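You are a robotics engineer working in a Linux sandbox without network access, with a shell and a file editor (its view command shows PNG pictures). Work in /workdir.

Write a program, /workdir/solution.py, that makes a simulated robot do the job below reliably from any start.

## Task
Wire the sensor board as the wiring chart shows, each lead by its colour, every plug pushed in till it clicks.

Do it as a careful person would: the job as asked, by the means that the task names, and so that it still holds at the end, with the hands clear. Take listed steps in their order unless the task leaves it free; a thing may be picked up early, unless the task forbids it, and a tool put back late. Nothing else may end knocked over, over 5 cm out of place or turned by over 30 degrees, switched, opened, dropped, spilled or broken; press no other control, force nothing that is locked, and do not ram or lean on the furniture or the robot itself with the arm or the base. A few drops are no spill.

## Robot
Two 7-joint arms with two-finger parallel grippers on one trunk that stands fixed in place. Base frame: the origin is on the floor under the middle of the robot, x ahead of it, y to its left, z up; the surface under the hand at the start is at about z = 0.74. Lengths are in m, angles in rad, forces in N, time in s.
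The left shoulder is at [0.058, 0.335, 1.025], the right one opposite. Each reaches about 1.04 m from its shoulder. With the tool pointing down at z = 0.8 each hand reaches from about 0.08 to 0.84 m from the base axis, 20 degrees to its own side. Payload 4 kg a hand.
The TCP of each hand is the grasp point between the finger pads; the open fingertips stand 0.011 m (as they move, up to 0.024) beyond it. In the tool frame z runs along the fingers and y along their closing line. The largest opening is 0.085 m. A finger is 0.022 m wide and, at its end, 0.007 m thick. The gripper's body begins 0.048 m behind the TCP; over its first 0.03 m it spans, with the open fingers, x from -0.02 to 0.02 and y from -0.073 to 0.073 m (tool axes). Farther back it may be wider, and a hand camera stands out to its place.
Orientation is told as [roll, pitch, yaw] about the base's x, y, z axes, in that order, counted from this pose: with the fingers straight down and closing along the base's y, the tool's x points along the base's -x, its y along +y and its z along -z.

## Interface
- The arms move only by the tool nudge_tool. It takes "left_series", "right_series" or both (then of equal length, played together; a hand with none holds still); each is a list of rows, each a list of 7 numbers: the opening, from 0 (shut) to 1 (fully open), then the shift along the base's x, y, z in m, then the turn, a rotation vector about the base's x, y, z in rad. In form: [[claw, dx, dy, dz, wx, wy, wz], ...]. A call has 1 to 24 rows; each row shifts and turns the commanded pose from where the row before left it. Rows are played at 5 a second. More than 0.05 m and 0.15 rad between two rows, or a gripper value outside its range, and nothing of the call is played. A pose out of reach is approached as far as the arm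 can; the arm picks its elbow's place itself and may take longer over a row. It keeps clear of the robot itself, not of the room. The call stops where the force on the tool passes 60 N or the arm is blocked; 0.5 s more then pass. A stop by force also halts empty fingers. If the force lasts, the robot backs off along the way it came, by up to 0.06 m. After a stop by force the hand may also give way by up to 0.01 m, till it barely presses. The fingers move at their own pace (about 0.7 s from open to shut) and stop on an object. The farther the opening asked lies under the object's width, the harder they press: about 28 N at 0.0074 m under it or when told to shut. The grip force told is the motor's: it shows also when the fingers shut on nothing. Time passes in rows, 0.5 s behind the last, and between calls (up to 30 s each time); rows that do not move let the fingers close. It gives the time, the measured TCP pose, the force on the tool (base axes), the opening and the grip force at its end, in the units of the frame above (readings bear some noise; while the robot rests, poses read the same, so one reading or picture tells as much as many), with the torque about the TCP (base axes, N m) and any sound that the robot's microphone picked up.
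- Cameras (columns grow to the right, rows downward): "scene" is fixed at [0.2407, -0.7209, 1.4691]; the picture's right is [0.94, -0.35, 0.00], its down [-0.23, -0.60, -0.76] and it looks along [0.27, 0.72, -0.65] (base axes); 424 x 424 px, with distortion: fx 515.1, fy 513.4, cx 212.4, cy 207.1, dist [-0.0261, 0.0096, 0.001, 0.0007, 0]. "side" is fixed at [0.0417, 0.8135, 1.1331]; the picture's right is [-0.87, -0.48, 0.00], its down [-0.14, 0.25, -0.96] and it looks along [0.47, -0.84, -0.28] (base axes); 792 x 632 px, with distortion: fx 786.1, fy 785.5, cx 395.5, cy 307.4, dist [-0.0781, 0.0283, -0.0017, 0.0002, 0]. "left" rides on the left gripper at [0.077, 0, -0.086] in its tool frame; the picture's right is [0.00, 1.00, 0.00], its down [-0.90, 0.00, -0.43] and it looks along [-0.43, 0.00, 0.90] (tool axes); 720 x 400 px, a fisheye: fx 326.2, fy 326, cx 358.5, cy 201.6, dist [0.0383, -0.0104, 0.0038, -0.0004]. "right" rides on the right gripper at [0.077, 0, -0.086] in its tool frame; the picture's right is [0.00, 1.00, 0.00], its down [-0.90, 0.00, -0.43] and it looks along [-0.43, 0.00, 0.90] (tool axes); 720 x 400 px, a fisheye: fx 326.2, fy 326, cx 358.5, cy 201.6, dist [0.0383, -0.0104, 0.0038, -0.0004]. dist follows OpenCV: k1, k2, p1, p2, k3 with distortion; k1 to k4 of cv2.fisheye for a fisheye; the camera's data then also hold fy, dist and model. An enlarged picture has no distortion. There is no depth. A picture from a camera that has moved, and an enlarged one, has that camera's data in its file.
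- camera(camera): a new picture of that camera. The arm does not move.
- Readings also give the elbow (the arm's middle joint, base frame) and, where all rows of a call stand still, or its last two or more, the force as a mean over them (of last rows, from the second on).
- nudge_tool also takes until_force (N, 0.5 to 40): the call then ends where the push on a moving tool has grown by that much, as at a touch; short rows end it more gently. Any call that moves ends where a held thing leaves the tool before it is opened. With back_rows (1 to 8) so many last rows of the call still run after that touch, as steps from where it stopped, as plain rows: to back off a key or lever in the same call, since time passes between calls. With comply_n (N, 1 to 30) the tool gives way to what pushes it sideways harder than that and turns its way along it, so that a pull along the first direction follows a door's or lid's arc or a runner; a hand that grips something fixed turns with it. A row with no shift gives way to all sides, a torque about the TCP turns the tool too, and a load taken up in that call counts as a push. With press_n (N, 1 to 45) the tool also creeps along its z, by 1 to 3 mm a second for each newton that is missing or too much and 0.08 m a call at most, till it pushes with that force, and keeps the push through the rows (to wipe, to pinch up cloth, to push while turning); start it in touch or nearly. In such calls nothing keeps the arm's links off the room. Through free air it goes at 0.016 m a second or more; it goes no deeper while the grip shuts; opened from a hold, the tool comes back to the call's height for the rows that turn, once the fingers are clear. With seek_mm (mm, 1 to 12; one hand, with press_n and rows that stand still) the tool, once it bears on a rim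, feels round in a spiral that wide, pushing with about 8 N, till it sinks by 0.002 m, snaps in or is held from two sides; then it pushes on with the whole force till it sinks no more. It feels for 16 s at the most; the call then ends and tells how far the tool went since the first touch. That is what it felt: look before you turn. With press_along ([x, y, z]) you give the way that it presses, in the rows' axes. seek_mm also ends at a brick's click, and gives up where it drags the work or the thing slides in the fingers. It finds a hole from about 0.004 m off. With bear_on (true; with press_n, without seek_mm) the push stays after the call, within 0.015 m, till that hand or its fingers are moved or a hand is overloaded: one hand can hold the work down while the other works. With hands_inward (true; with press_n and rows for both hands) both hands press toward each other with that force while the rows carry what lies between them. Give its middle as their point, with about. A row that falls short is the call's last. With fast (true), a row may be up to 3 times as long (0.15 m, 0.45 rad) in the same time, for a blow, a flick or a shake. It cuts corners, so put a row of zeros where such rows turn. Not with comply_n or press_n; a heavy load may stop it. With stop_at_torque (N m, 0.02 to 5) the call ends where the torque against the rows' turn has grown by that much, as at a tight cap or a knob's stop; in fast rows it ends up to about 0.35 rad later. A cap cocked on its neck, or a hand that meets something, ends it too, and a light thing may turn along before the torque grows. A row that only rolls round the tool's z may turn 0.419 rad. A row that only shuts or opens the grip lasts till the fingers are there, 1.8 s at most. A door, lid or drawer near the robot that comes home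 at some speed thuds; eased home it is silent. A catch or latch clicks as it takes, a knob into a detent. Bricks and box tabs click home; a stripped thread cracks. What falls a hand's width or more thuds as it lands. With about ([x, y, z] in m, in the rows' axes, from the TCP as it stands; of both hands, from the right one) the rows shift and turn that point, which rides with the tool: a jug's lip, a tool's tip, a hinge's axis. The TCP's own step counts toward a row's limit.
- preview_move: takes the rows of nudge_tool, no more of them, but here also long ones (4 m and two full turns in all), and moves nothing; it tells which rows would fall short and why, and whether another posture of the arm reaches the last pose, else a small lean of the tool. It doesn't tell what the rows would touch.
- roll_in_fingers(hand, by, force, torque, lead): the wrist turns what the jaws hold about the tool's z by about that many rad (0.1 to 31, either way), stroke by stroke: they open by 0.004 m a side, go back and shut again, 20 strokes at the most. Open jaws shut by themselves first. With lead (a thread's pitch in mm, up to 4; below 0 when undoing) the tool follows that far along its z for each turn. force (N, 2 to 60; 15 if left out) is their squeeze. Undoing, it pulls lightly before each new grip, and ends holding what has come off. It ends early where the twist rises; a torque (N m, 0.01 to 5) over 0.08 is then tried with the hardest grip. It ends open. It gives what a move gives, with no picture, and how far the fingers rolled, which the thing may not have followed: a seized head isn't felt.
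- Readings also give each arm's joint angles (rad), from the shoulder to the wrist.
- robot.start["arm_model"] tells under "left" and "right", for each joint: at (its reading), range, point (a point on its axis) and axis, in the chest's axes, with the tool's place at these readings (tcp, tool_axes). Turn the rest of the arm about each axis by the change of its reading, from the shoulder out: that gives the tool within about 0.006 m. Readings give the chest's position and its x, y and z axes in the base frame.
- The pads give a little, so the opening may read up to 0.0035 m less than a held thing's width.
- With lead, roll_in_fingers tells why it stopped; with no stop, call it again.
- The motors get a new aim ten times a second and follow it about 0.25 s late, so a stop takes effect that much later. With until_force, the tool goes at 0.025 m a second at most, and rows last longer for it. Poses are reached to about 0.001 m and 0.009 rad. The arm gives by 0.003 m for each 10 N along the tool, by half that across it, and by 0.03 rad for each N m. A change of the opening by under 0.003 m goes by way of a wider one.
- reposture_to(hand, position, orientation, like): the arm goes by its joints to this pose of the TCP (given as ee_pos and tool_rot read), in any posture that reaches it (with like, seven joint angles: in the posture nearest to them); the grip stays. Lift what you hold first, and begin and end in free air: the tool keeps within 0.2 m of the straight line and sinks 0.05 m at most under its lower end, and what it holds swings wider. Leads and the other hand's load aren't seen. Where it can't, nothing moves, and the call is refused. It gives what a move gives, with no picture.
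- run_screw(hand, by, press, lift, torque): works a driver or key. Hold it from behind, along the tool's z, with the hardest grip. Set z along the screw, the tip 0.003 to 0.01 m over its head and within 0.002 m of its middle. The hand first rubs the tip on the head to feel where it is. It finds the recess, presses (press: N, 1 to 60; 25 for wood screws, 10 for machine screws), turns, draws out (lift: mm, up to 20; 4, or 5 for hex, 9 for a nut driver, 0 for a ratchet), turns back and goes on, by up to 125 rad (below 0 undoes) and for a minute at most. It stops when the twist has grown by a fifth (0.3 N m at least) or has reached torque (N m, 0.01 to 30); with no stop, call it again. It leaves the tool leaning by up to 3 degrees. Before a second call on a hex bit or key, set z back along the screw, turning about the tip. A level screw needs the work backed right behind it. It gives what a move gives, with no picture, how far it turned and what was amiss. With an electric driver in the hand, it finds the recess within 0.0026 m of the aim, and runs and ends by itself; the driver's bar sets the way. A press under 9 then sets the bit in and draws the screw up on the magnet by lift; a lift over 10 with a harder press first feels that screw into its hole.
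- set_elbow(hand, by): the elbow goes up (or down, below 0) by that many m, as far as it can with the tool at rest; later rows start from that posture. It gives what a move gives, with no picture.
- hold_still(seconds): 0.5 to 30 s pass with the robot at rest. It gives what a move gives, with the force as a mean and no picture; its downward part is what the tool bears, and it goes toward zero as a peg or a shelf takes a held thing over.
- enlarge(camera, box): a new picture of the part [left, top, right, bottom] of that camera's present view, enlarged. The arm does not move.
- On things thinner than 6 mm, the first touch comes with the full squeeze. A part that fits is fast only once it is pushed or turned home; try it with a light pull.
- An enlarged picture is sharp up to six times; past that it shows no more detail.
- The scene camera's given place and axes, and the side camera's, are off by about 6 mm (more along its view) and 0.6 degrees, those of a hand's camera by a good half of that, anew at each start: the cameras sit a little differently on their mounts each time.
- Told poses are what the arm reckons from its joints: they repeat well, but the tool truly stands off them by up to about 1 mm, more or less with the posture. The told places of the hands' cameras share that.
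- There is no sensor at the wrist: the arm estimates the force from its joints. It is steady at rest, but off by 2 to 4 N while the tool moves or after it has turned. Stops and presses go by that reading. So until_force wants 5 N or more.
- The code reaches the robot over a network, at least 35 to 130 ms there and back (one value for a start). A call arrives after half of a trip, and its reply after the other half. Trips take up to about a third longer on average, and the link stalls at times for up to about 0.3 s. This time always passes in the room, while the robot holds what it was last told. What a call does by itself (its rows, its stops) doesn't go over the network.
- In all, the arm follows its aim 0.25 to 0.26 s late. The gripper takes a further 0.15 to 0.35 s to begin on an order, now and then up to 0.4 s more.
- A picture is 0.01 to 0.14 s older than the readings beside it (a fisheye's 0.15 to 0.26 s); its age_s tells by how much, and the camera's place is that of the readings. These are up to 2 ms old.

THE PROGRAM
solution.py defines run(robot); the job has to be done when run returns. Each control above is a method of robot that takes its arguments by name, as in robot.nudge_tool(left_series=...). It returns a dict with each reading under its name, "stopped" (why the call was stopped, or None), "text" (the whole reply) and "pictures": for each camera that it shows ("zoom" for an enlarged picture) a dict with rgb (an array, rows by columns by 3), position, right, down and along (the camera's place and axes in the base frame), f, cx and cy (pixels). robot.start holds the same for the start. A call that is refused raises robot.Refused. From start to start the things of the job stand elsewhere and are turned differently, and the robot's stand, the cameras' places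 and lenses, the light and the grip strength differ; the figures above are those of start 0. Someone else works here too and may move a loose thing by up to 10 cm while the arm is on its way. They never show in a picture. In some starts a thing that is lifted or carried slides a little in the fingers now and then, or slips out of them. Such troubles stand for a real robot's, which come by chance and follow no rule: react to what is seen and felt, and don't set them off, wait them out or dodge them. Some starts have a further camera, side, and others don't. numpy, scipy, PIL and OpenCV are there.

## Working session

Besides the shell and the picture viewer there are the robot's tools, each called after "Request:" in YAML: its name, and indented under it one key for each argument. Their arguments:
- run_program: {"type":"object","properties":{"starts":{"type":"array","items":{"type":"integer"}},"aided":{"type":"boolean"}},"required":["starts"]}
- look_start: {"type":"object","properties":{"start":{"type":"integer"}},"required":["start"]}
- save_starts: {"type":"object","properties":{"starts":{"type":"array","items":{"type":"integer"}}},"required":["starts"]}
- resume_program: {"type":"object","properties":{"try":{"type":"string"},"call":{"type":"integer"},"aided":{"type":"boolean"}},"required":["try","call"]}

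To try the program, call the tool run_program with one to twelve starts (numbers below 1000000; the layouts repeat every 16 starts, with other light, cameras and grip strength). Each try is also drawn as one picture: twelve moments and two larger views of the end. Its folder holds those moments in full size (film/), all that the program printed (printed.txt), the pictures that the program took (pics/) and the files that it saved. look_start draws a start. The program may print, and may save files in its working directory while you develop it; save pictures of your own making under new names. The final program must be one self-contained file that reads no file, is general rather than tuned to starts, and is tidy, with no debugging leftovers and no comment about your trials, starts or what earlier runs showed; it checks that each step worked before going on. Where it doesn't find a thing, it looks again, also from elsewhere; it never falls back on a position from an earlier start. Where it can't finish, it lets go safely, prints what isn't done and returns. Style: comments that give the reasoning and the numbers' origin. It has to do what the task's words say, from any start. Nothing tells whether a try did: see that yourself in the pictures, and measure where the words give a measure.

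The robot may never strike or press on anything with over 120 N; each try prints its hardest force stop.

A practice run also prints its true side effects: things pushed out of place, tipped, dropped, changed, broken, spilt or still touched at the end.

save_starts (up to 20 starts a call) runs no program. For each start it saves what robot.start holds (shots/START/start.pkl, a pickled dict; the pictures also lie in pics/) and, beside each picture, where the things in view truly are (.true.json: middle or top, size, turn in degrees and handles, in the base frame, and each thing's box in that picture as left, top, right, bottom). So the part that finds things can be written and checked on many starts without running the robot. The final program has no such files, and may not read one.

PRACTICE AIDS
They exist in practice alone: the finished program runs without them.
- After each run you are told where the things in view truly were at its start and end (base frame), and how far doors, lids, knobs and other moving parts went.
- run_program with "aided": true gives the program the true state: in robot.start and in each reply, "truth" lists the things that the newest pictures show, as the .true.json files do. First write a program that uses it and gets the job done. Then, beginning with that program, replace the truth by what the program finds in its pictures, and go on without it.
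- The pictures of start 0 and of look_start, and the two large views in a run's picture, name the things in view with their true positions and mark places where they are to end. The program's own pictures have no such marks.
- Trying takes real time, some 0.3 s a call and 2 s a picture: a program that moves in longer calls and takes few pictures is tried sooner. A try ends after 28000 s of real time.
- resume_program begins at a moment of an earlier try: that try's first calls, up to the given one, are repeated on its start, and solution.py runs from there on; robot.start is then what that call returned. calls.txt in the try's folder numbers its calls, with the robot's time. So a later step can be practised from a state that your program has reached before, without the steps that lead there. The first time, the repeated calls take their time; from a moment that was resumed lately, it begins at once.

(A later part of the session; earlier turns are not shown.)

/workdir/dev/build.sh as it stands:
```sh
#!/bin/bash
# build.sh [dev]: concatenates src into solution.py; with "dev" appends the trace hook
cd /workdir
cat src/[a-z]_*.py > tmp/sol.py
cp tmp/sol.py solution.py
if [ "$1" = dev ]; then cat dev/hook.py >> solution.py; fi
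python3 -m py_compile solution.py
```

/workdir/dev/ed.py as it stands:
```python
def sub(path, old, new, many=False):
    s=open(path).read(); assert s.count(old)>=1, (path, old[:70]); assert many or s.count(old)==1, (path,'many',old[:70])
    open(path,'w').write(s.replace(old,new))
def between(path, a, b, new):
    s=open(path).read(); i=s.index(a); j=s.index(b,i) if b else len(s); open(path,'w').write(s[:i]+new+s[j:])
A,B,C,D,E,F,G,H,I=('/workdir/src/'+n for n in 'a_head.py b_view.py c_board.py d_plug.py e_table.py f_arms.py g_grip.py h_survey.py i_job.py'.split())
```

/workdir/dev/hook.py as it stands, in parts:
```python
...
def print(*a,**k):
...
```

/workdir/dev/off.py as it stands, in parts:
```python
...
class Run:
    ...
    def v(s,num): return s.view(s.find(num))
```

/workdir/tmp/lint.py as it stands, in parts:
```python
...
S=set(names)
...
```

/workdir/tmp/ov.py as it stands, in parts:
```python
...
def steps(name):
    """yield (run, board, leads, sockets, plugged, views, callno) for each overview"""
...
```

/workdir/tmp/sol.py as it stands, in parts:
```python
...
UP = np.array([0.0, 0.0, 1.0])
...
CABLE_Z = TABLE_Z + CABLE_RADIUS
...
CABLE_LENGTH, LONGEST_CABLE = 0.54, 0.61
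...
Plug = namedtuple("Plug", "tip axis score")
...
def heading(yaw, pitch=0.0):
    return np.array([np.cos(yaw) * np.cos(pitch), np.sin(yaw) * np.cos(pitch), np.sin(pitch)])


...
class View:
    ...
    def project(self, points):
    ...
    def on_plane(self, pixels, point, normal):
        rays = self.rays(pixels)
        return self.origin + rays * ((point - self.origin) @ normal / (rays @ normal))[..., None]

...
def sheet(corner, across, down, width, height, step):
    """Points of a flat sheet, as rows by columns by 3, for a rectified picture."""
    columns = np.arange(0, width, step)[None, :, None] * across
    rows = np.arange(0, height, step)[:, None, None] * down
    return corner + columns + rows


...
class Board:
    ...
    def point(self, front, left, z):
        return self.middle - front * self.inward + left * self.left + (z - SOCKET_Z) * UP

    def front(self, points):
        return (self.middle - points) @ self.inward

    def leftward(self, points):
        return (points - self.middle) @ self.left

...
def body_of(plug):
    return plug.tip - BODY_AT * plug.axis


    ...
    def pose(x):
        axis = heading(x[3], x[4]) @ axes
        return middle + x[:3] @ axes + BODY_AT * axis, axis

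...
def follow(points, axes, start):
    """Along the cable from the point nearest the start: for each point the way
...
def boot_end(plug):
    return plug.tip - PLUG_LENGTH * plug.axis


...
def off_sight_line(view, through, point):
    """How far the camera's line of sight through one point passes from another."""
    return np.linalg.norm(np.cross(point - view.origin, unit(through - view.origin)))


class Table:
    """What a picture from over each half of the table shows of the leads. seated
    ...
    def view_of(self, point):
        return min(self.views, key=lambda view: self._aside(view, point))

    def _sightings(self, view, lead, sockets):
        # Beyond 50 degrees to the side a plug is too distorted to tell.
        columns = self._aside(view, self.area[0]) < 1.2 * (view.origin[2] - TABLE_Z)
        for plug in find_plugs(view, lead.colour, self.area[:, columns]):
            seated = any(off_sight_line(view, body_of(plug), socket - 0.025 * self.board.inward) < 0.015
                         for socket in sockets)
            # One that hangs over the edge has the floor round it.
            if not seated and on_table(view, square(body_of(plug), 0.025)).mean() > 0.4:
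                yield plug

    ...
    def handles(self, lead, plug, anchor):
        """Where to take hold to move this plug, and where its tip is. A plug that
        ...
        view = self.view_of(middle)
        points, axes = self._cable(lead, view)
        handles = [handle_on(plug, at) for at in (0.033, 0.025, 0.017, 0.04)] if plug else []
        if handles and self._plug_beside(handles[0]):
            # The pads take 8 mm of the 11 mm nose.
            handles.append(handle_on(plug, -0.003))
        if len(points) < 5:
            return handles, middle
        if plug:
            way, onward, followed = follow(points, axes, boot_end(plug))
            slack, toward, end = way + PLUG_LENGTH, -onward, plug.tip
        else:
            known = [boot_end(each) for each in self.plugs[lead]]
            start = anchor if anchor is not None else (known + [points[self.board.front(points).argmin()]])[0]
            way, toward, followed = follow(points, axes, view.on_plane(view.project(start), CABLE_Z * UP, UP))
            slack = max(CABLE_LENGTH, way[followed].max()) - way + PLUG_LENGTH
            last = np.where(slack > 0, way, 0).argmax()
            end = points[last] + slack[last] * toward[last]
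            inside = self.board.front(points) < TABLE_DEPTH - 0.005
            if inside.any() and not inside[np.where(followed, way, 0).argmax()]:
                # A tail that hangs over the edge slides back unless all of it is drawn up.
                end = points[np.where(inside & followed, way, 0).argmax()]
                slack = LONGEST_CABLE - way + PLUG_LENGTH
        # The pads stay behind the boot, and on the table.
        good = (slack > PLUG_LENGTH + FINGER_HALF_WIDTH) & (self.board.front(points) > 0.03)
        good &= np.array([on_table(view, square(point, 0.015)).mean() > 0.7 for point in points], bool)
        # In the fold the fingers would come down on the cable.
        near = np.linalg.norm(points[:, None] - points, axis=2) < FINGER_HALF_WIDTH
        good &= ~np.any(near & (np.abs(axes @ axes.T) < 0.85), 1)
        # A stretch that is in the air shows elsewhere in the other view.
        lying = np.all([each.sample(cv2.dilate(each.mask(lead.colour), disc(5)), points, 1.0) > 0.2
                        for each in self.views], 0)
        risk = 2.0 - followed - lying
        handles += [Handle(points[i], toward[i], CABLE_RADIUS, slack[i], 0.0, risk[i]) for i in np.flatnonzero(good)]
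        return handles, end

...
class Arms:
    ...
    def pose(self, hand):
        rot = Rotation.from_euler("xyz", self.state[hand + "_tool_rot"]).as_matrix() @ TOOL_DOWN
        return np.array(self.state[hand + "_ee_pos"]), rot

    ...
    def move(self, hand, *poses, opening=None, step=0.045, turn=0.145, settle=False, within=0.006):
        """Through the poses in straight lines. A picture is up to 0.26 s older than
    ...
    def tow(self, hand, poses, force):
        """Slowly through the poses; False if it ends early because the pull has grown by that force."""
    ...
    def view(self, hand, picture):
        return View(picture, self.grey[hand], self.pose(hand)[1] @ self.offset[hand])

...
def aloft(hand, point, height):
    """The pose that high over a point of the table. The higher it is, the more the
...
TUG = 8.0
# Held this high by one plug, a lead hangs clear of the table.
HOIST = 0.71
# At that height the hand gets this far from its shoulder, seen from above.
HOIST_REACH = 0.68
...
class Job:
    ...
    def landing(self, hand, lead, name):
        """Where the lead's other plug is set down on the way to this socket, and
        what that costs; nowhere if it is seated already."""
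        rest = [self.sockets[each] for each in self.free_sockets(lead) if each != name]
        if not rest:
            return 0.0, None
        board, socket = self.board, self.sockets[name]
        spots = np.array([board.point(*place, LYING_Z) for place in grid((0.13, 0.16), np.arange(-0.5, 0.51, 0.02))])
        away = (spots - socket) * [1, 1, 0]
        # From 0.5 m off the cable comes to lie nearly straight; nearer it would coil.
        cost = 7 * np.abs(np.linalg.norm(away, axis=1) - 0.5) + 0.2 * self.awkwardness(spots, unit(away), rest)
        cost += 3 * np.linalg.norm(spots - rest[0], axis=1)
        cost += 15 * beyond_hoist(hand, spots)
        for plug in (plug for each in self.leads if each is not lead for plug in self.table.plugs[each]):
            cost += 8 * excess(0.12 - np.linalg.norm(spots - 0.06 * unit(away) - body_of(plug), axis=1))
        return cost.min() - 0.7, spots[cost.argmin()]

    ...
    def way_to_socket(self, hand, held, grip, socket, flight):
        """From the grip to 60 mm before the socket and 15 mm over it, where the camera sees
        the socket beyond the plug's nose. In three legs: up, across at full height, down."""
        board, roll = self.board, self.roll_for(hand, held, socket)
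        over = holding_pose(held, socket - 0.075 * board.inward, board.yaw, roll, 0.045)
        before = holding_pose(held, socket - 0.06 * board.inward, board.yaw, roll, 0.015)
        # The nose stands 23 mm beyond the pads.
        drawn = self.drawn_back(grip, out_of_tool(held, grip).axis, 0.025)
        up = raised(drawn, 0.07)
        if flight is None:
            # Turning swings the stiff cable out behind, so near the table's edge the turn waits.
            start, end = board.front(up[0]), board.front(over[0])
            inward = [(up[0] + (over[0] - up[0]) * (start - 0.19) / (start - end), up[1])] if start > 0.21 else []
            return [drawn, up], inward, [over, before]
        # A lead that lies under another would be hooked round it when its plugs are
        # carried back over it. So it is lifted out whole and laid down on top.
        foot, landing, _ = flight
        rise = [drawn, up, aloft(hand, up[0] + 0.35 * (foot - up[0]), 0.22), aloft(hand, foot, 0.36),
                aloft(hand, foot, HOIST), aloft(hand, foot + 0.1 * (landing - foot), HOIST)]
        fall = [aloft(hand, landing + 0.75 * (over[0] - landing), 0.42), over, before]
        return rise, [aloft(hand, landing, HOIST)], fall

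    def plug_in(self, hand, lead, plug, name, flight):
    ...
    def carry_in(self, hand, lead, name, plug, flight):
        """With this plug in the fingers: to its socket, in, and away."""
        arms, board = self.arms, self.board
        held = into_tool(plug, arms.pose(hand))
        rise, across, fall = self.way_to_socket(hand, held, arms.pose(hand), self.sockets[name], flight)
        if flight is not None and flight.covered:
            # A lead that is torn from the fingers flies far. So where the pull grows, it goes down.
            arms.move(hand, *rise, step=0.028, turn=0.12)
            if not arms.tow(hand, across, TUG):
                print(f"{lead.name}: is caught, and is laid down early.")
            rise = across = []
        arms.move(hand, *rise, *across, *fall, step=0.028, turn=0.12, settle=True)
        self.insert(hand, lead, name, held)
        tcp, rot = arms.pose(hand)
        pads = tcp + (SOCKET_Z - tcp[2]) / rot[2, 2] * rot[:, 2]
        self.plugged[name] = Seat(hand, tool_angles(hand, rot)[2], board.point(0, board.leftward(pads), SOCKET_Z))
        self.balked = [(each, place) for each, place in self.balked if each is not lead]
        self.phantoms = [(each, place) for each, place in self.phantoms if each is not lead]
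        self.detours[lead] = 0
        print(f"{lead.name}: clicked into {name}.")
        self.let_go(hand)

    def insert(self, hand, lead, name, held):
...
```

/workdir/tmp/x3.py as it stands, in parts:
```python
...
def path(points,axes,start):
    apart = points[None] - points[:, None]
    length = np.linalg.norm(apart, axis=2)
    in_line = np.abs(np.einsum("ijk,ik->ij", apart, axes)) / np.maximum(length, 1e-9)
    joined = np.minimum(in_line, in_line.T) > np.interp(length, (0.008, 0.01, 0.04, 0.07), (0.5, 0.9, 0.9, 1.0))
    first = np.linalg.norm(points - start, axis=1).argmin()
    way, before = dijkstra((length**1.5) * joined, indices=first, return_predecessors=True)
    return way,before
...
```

View /workdir/tmp/m.png

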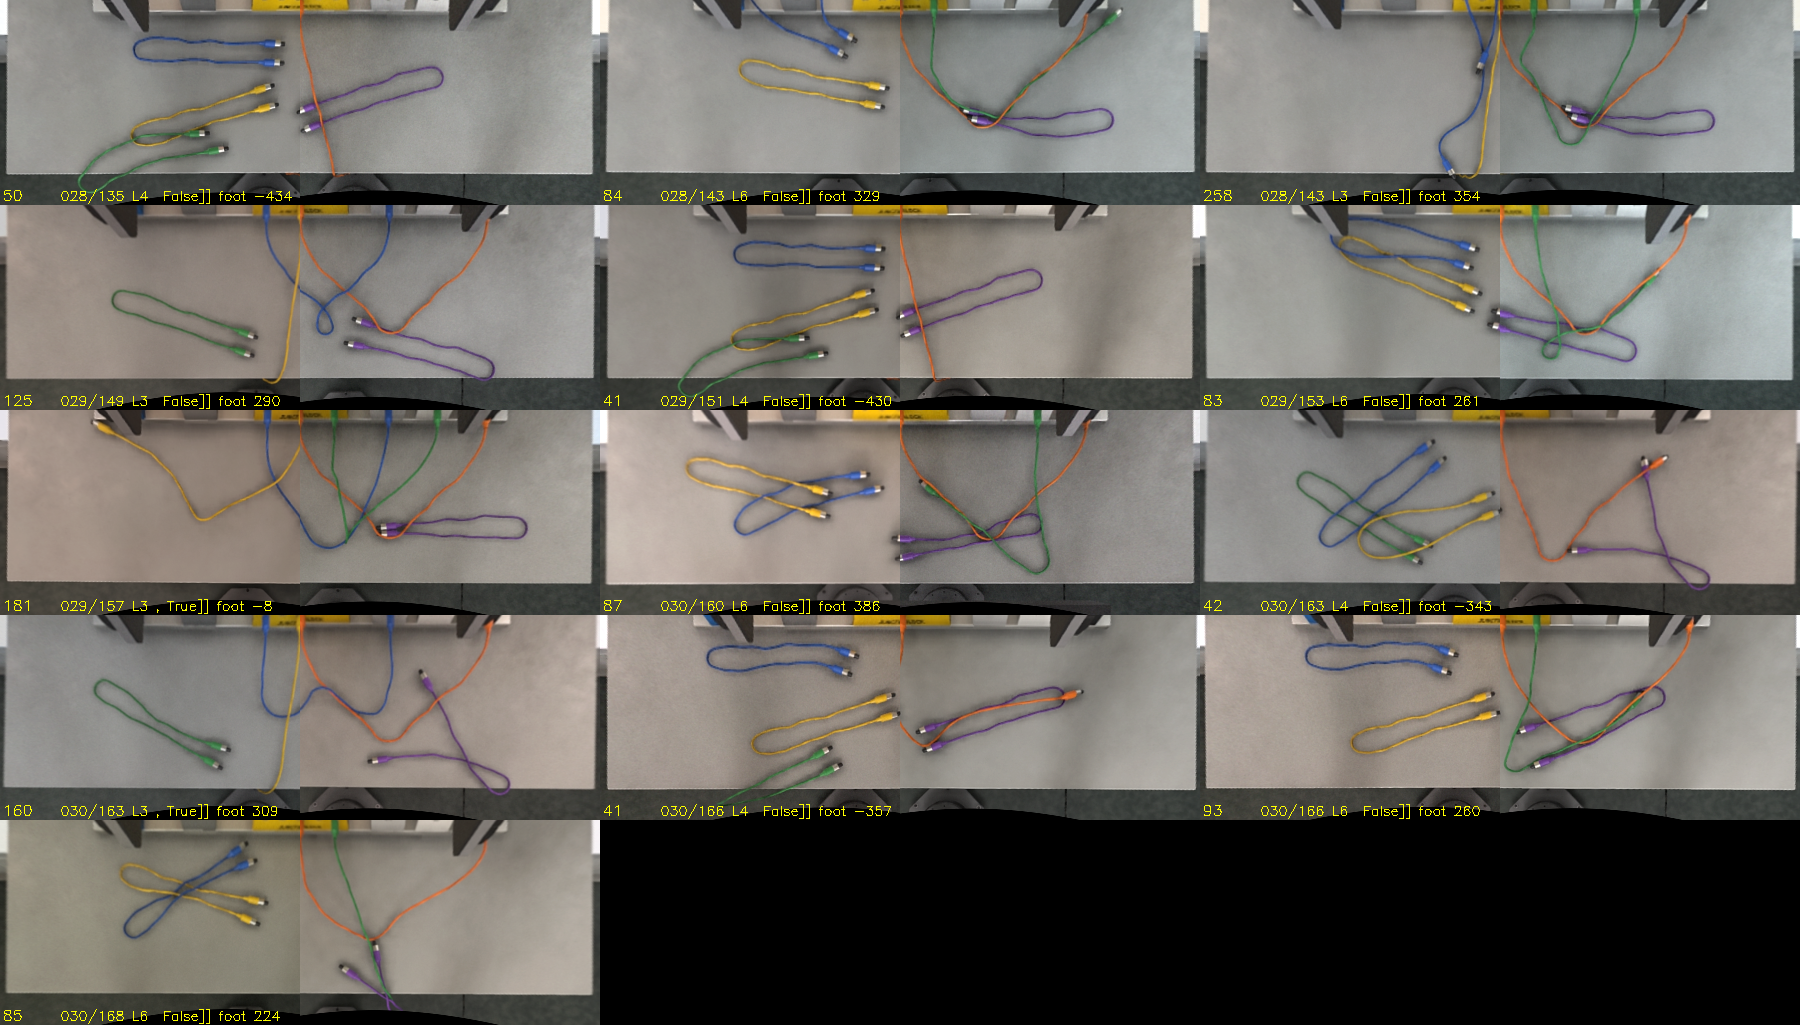

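```bash
cd /workdir; cat > tmp/e13.py <<'EOF'
import sys; sys.path.insert(0,'dev')
from ed import *
sub(I,'''# Held this high by one plug, a lead hangs clear of the table.
HOIST = 0.71
# At that height the hand''','''# Held this high by one plug, the longest lead hangs clear of the table, and the shortest rests on it.
HOIST, TOUCHDOWN = 0.71, 0.58
# At full height the hand''')
sub(I,'''In three legs: up, across at full height, down."""''','''In four legs: up, across at full height, down till
        the lead's other plug lies on the table, and on."""''')
sub(I,"            return [drawn, up], inward, [over, before]\n","            return [], [], [], [drawn, up, *inward, over, before]\n")
sub(I,'''        fall = [aloft(hand, landing + 0.75 * (over[0] - landing), 0.42), over, before]
        return rise, [aloft(hand, landing, HOIST)], fall
''','''        lower = aloft(hand, landing + 0.08 * (over[0] - landing), TOUCHDOWN)
        onward = [aloft(hand, landing + 0.75 * (over[0] - landing), 0.42), over, before]
        return rise, [aloft(hand, landing, HOIST)], [lower], onward
''')
between(I,"        rise, across, fall = self.way_to_socket(","        self.insert(hand, lead, name, held)",'''        rise, across, lower, onward = self.way_to_socket(hand, held, arms.pose(hand), self.sockets[name], flight)
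        if flight is not None:
            arms.move(hand, *rise, *([] if flight.covered else across), step=0.028, turn=0.12)
            # A lead that is torn from the fingers flies far. So where the pull grows, it goes down.
            if flight.covered and not arms.tow(hand, across, TUG):
                print(f"{lead.name}: is caught, and is laid down early.")
            else:
                # The hanging plug swings by 0.1 m. Lowered slowly, it meets the table in mid swing.
                arms.move(hand, *lower, step=0.008)
        arms.move(hand, *onward, step=0.028, turn=0.12, settle=True)
''')
sub(I,"np.arange(-0.5, 0.51, 0.02))])\n        away","np.arange(-0.46, 0.47, 0.02))])\n        away")
sub(I,'''        board, socket = self.board, self.sockets[name]
        spots = np.array(''','''        board, socket = self.board, self.sockets[name]
        # The spots keep a swing's width from the board and from the table's edges.
        spots = np.array(''')
sub(E,'''            seated = any(off_sight_line(view, body_of(plug), socket - 0.025 * self.board.inward) < 0.015
                         for socket in sockets)
''','''            # A seated plug's body shows as one, and so may its boot before the block's face.
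            seated = any(off_sight_line(view, body_of(plug), socket - out * self.board.inward) < 0.015
                         for socket in sockets for out in (0.025, 0.045))
''')
sub(E,'''        if plug:
            way, onward, followed = follow(points, axes, boot_end(plug))
''','''        seated_end = None if anchor is None else view.on_plane(view.project(anchor), CABLE_Z * UP, UP)
        if plug:
            way, onward, followed = follow(points, axes, boot_end(plug))
''')
sub(E,'''            start = anchor if anchor is not None else (known + [points[self.board.front(points).argmin()]])[0]
            way, toward, followed = follow(points, axes, view.on_plane(view.project(start), CABLE_Z * UP, UP))
''','''            start = seated_end if anchor is not None else (known + [points[self.board.front(points).argmin()]])[0]
            way, toward, followed = follow(points, axes, start)
''')
sub(E,'''        # In the fold the fingers would come down on the cable.
''','''        if plug and anchor is not None:
            # If the ways from both ends fall 80 mm short of a cable, the plug is a false
            # sighting, and a move by this handle would pull at the seated one.
            tether, _, sure = follow(points, axes, seated_end)
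            good &= ~sure | (way + tether > CABLE_LENGTH - 0.08)
        # In the fold the fingers would come down on the cable.
''')
EOF
python3 tmp/e13.py && dev/build.sh dev && python3 tmp/lint.py; grep -n '.\{121,\}' src/*.py
cat > tmp/z5.py <<'EOF'
"""re-judge old shifts: is the plug still seen, and how many cable handles does the tether check drop?"""
import sys; sys.path[:0]=['/workdir/dev','/workdir/tmp']
from ov import *
from multiprocessing import Pool
def one(name):
    out=[]
    if not os.path.exists(f'/workdir/runs/{name}/log.pkl'): return out
    txt=open(f'/workdir/runs/{name}/trace.txt').read()
    if '## shift' not in txt: return out
    L=txt.split('\n'); cam=None; want={}
    for k,l in enumerate(L):
        m=re.match(r'(\d+) camera',l)
        if m: cam=int(m.group(1))
        m=re.match(r'## shift \[(lead \d), Plug\(tip (\[.*?\]) yaw (\S+)',l)
        if m:
            e=next((q for q in range(k+1,len(L)) if L[q].startswith('   > table')),len(L)); seg=' '.join(L[k:e])
            s=re.search(r'## squeeze \[\w+, lead \d, H\((\[.*?\]) yaw \S+ s ([\d.]+)',seg)
            if s and float(s.group(2))>.06: want[cam]=(m.group(1),eval(m.group(2)),float(m.group(3)),eval(s.group(1)),float(s.group(2)),[t for t in('pop','caught') if t in seg])
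    for r,board,leads,sockets,plugged,views,n in steps(name):
        if n not in want: continue
        ln,tip,yaw,hp,sl,tags=want[n]; lead=[l for l in leads if l.name==ln][0]
        seat=[sockets[s] for s in lead.sockets if s in plugged]
        if not seat: continue
        T=S.Table(views(),board,{lead:seat},[]); plug=S.Plug(np.array(tip),S.heading(np.radians(yaw)),1)
        still=any(np.linalg.norm(p.tip-plug.tip)<.01 for p in T.plugs[lead]); T.plugs[lead]=[plug]
        anchor=seat[0]-0.044*board.inward
        h1=T.handles(lead,plug,anchor)[0]; h0=T.handles(lead,plug,None)[0]
        kept=min(np.linalg.norm(h.point[:2]-hp) for h in h1)
        out.append(f'{name} {n} {ln[-1]} f{board.front(S.body_of(plug))*1000:.0f} slack {sl} seen {still} handles {len(h0)}->{len(h1)} nearest {kept*1000:.0f} {tags}')
    return out
if __name__=='__main__':
    with Pool(2) as p:
        for o in p.imap(one,[n for n in sorted(os.listdir('/workdir/runs')) if n[:3] in sys.argv[1:]]): print(*o,sep='\n',end='\n' if o else '')
EOF
time python3 tmp/z5.py 028 029 030
```

```text
unused def run
028_start136 243 1 f24 slack 0.098 seen True handles 192->192 nearest 0 []
028_start143 124 6 f14 slack 0.482 seen True handles 137->137 nearest 10 []
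028_start143 143 6 f30 slack 0.302 seen True handles 155->155 nearest 2 []
028_start143 331 3 f347 slack 0.097 seen True handles 174->54 nearest 56 []
028_start144 129 5 f24 slack 0.312 seen True handles 203->203 nearest 2 []
028_start144 196 1 f107 slack 0.071 seen True handles 174->174 nearest 0 []
028_start144 212 1 f95 slack 0.095 seen True handles 173->101 nearest 35 ['caught']
028_start144 232 1 f90 slack 0.098 seen True handles 178->178 nearest 1 []
029_start148 41 4 f36 slack 0.104 seen True handles 194->194 nearest 3 []
029_start148 222 1 f49 slack 0.083 seen True handles 194->194 nearest 1 []
029_start148 315 3 f19 slack 0.316 seen False handles 223->159 nearest 1 ['caught']
029_start148 335 3 f17 slack 0.34 seen False handles 221->156 nearest 3 ['caught']
029_start149 125 3 f13 slack 0.411 seen False handles 90->40 nearest 4 []
029_start153 205 3 f94 slack 0.068 seen True handles 217->217 nearest 2 ['caught']
030_start160 230 1 f112 slack 0.218 seen True handles 163->89 nearest 10 ['caught']
030_start161 199 5 f118 slack 0.075 seen True handles 177->177 nearest 1 []
030_start162 212 5 f7 slack 0.303 seen True handles 193->193 nearest 1 []
030_start163 160 3 f12 slack 0.139 seen False handles 96->41 nearest 60 ['pop']
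030_start169 165 3 f30 slack 0.116 seen True handles 174->63 nearest 72 ['caught']
030_start169 195 3 f37 slack 0.173 seen True handles 190->67 nearest 84 ['caught']
030_start169 215 3 f35 slack 0.09 seen True handles 167->64 nearest 46 ['caught']
real	0m17.966s
user	0m29.539s
sys	0m1.238s
```

```bash
cd /workdir; cat > tmp/z6.py <<'EOF'
import sys; sys.path[:0]=['/workdir/dev','/workdir/tmp']
from ov import *
ims=[]
for name,c,ln in [('028_start143',331,'3'),('028_start144',212,'1'),('030_start160',230,'1'),('030_start169',165,'3'),('030_start169',195,'3'),('030_start169',215,'3')]:
    for r,board,leads,sockets,plugged,views,n in steps(name):
        if n!=c: continue
        lead=[l for l in leads if l.name[-1]==ln][0]; seat=[sockets[s] for s in lead.sockets if s in plugged]
        T=S.Table(views(),board,{lead:seat},[]); plug=T.plugs[lead][0]; v=T.view_of(S.body_of(plug)); anchor=seat[0]-0.044*board.inward
        mid=(board.leftward(S.body_of(plug))+board.leftward(seat[0]))/2
        area=S.sheet(board.point(-.03,mid+.28,.742),-board.left,-board.inward,.56,.42,.001)[:420,:560]
        p=v.project(area).astype(np.float32); im=np.ascontiguousarray(cv2.remap(v.picture['rgb'],p[...,0],p[...,1],cv2.INTER_CUBIC)[...,::-1])
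        px=lambda q:(int((mid+.28-board.leftward(q))*1000),int((board.front(q)+.03)*1000))
        h1=T.handles(lead,plug,anchor)[0]; h0=T.handles(lead,plug,None)[0]
        for h in h0: cv2.circle(im,px(h.point),1,(255,255,255) if any(np.array_equal(h.point,k.point) for k in h1) else (0,0,0),-1)
        cv2.line(im,px(plug.tip),px(S.boot_end(plug)),(0,0,255),1); cv2.circle(im,px(plug.tip),3,(0,0,255),1); cv2.putText(im,f'{name} {c}',(3,410),0,.5,(0,255,255),1); ims.append(im)
cv2.imwrite('tmp/m.png',np.vstack([np.hstack(ims[:3]),np.hstack(ims[3:])]))
EOF
python3 tmp/z6.py
```

```text
(no output)
```

View /workdir/tmp/m.png

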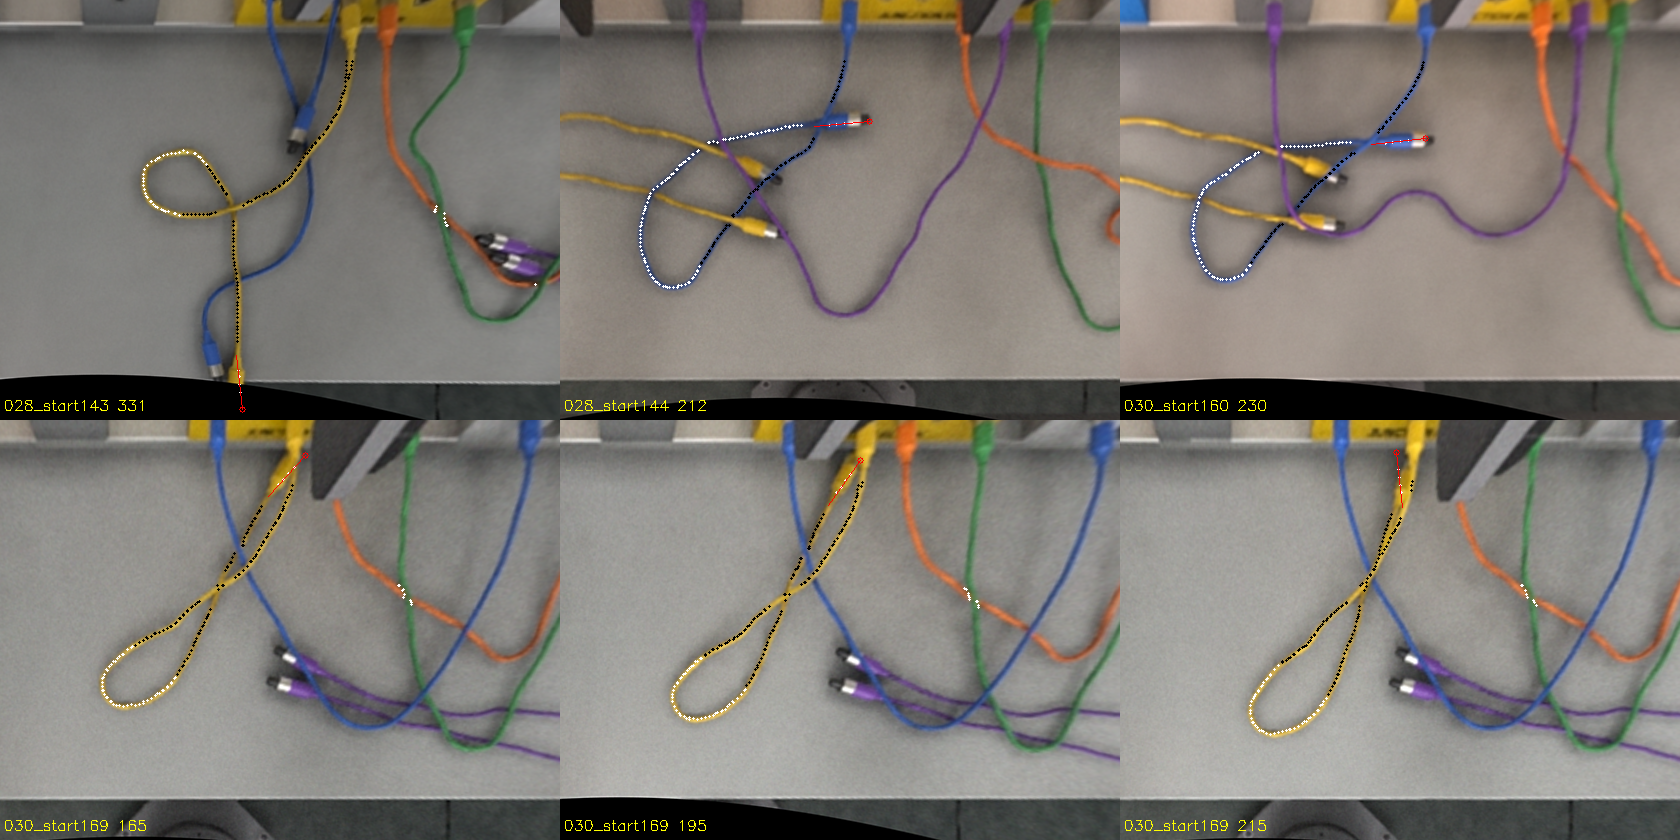

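```bash
cd /workdir && cat tmp/e13.py && wc -l src/*.py
```

```text
import sys; sys.path.insert(0,'dev')
from ed import *
sub(I,'''# Held this high by one plug, a lead hangs clear of the table.
HOIST = 0.71
# At that height the hand''','''# Held this high by one plug, the longest lead hangs clear of the table, and the shortest rests on it.
HOIST, TOUCHDOWN = 0.71, 0.58
# At full height the hand''')
sub(I,'''In three legs: up, across at full height, down."""''','''In four legs: up, across at full height, down till
        the lead's other plug lies on the table, and on."""''')
sub(I,"            return [drawn, up], inward, [over, before]\n","            return [], [], [], [drawn, up, *inward, over, before]\n")
sub(I,'''        fall = [aloft(hand, landing + 0.75 * (over[0] - landing), 0.42), over, before]
        return rise, [aloft(hand, landing, HOIST)], fall
''','''        lower = aloft(hand, landing + 0.08 * (over[0] - landing), TOUCHDOWN)
        onward = [aloft(hand, landing + 0.75 * (over[0] - landing), 0.42), over, before]
        return rise, [aloft(hand, landing, HOIST)], [lower], onward
''')
between(I,"        rise, across, fall = self.way_to_socket(","        self.insert(hand, lead, name, held)",'''        rise, across, lower, onward = self.way_to_socket(hand, held, arms.pose(hand), self.sockets[name], flight)
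        if flight is not None:
            arms.move(hand, *rise, *([] if flight.covered else across), step=0.028, turn=0.12)
            # A lead that is torn from the fingers flies far. So where the pull grows, it goes down.
            if flight.covered and not arms.tow(hand, across, TUG):
                print(f"{lead.name}: is caught, and is laid down early.")
            else:
                # The hanging plug swings by 0.1 m. Lowered slowly, it meets the table in mid swing.
                arms.move(hand, *lower, step=0.008)
        arms.move(hand, *onward, step=0.028, turn=0.12, settle=True)
''')
sub(I,"np.arange(-0.5, 0.51, 0.02))])\n        away","np.arange(-0.46, 0.47, 0.02))])\n        away")
sub(I,'''        board, socket = self.board, self.sockets[name]
        spots = np.array(''','''        board, socket = self.board, self.sockets[name]
        # The spots keep a swing's width from the board and from the table's edges.
        spots = np.array(''')
sub(E,'''            seated = any(off_sight_line(view, body_of(plug), socket - 0.025 * self.board.inward) < 0.015
                         for socket in sockets)
''','''            # A seated plug's body shows as one, and so may its boot before the block's face.
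            seated = any(off_sight_line(view, body_of(plug), socket - out * self.board.inward) < 0.015
                         for socket in sockets for out in (0.025, 0.045))
''')
sub(E,'''        if plug:
            way, onward, followed = follow(points, axes, boot_end(plug))
''','''        seated_end = None if anchor is None else view.on_plane(view.project(anchor), CABLE_Z * UP, UP)
        if plug:
            way, onward, followed = follow(points, axes, boot_end(plug))
''')
sub(E,'''            start = anchor if anchor is not None else (known + [points[self.board.front(points).argmin()]])[0]
            way, toward, followed = follow(points, axes, view.on_plane(view.project(start), CABLE_Z * UP, UP))
''','''            start = seated_end if anchor is not None else (known + [points[self.board.front(points).argmin()]])[0]
            way, toward, followed = follow(points, axes, start)
''')
sub(E,'''        # In the fold the fingers would come down on the cable.
''','''        if plug and anchor is not None:
            # If the ways from both ends fall 80 mm short of a cable, the plug is a false
            # sighting, and a move by this handle would pull at the seated one.
            tether, _, sure = follow(points, axes, seated_end)
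            good &= ~sure | (way + tether > CABLE_LENGTH - 0.08)
        # In the fold the fingers would come down on the cable.
''')
   129 src/a_head.py
   146 src/b_view.py
   208 src/c_board.py
   177 src/d_plug.py
   330 src/e_table.py
   213 src/f_arms.py
   120 src/g_grip.py
   114 src/h_survey.py
   626 src/i_job.py
  2063 total
```

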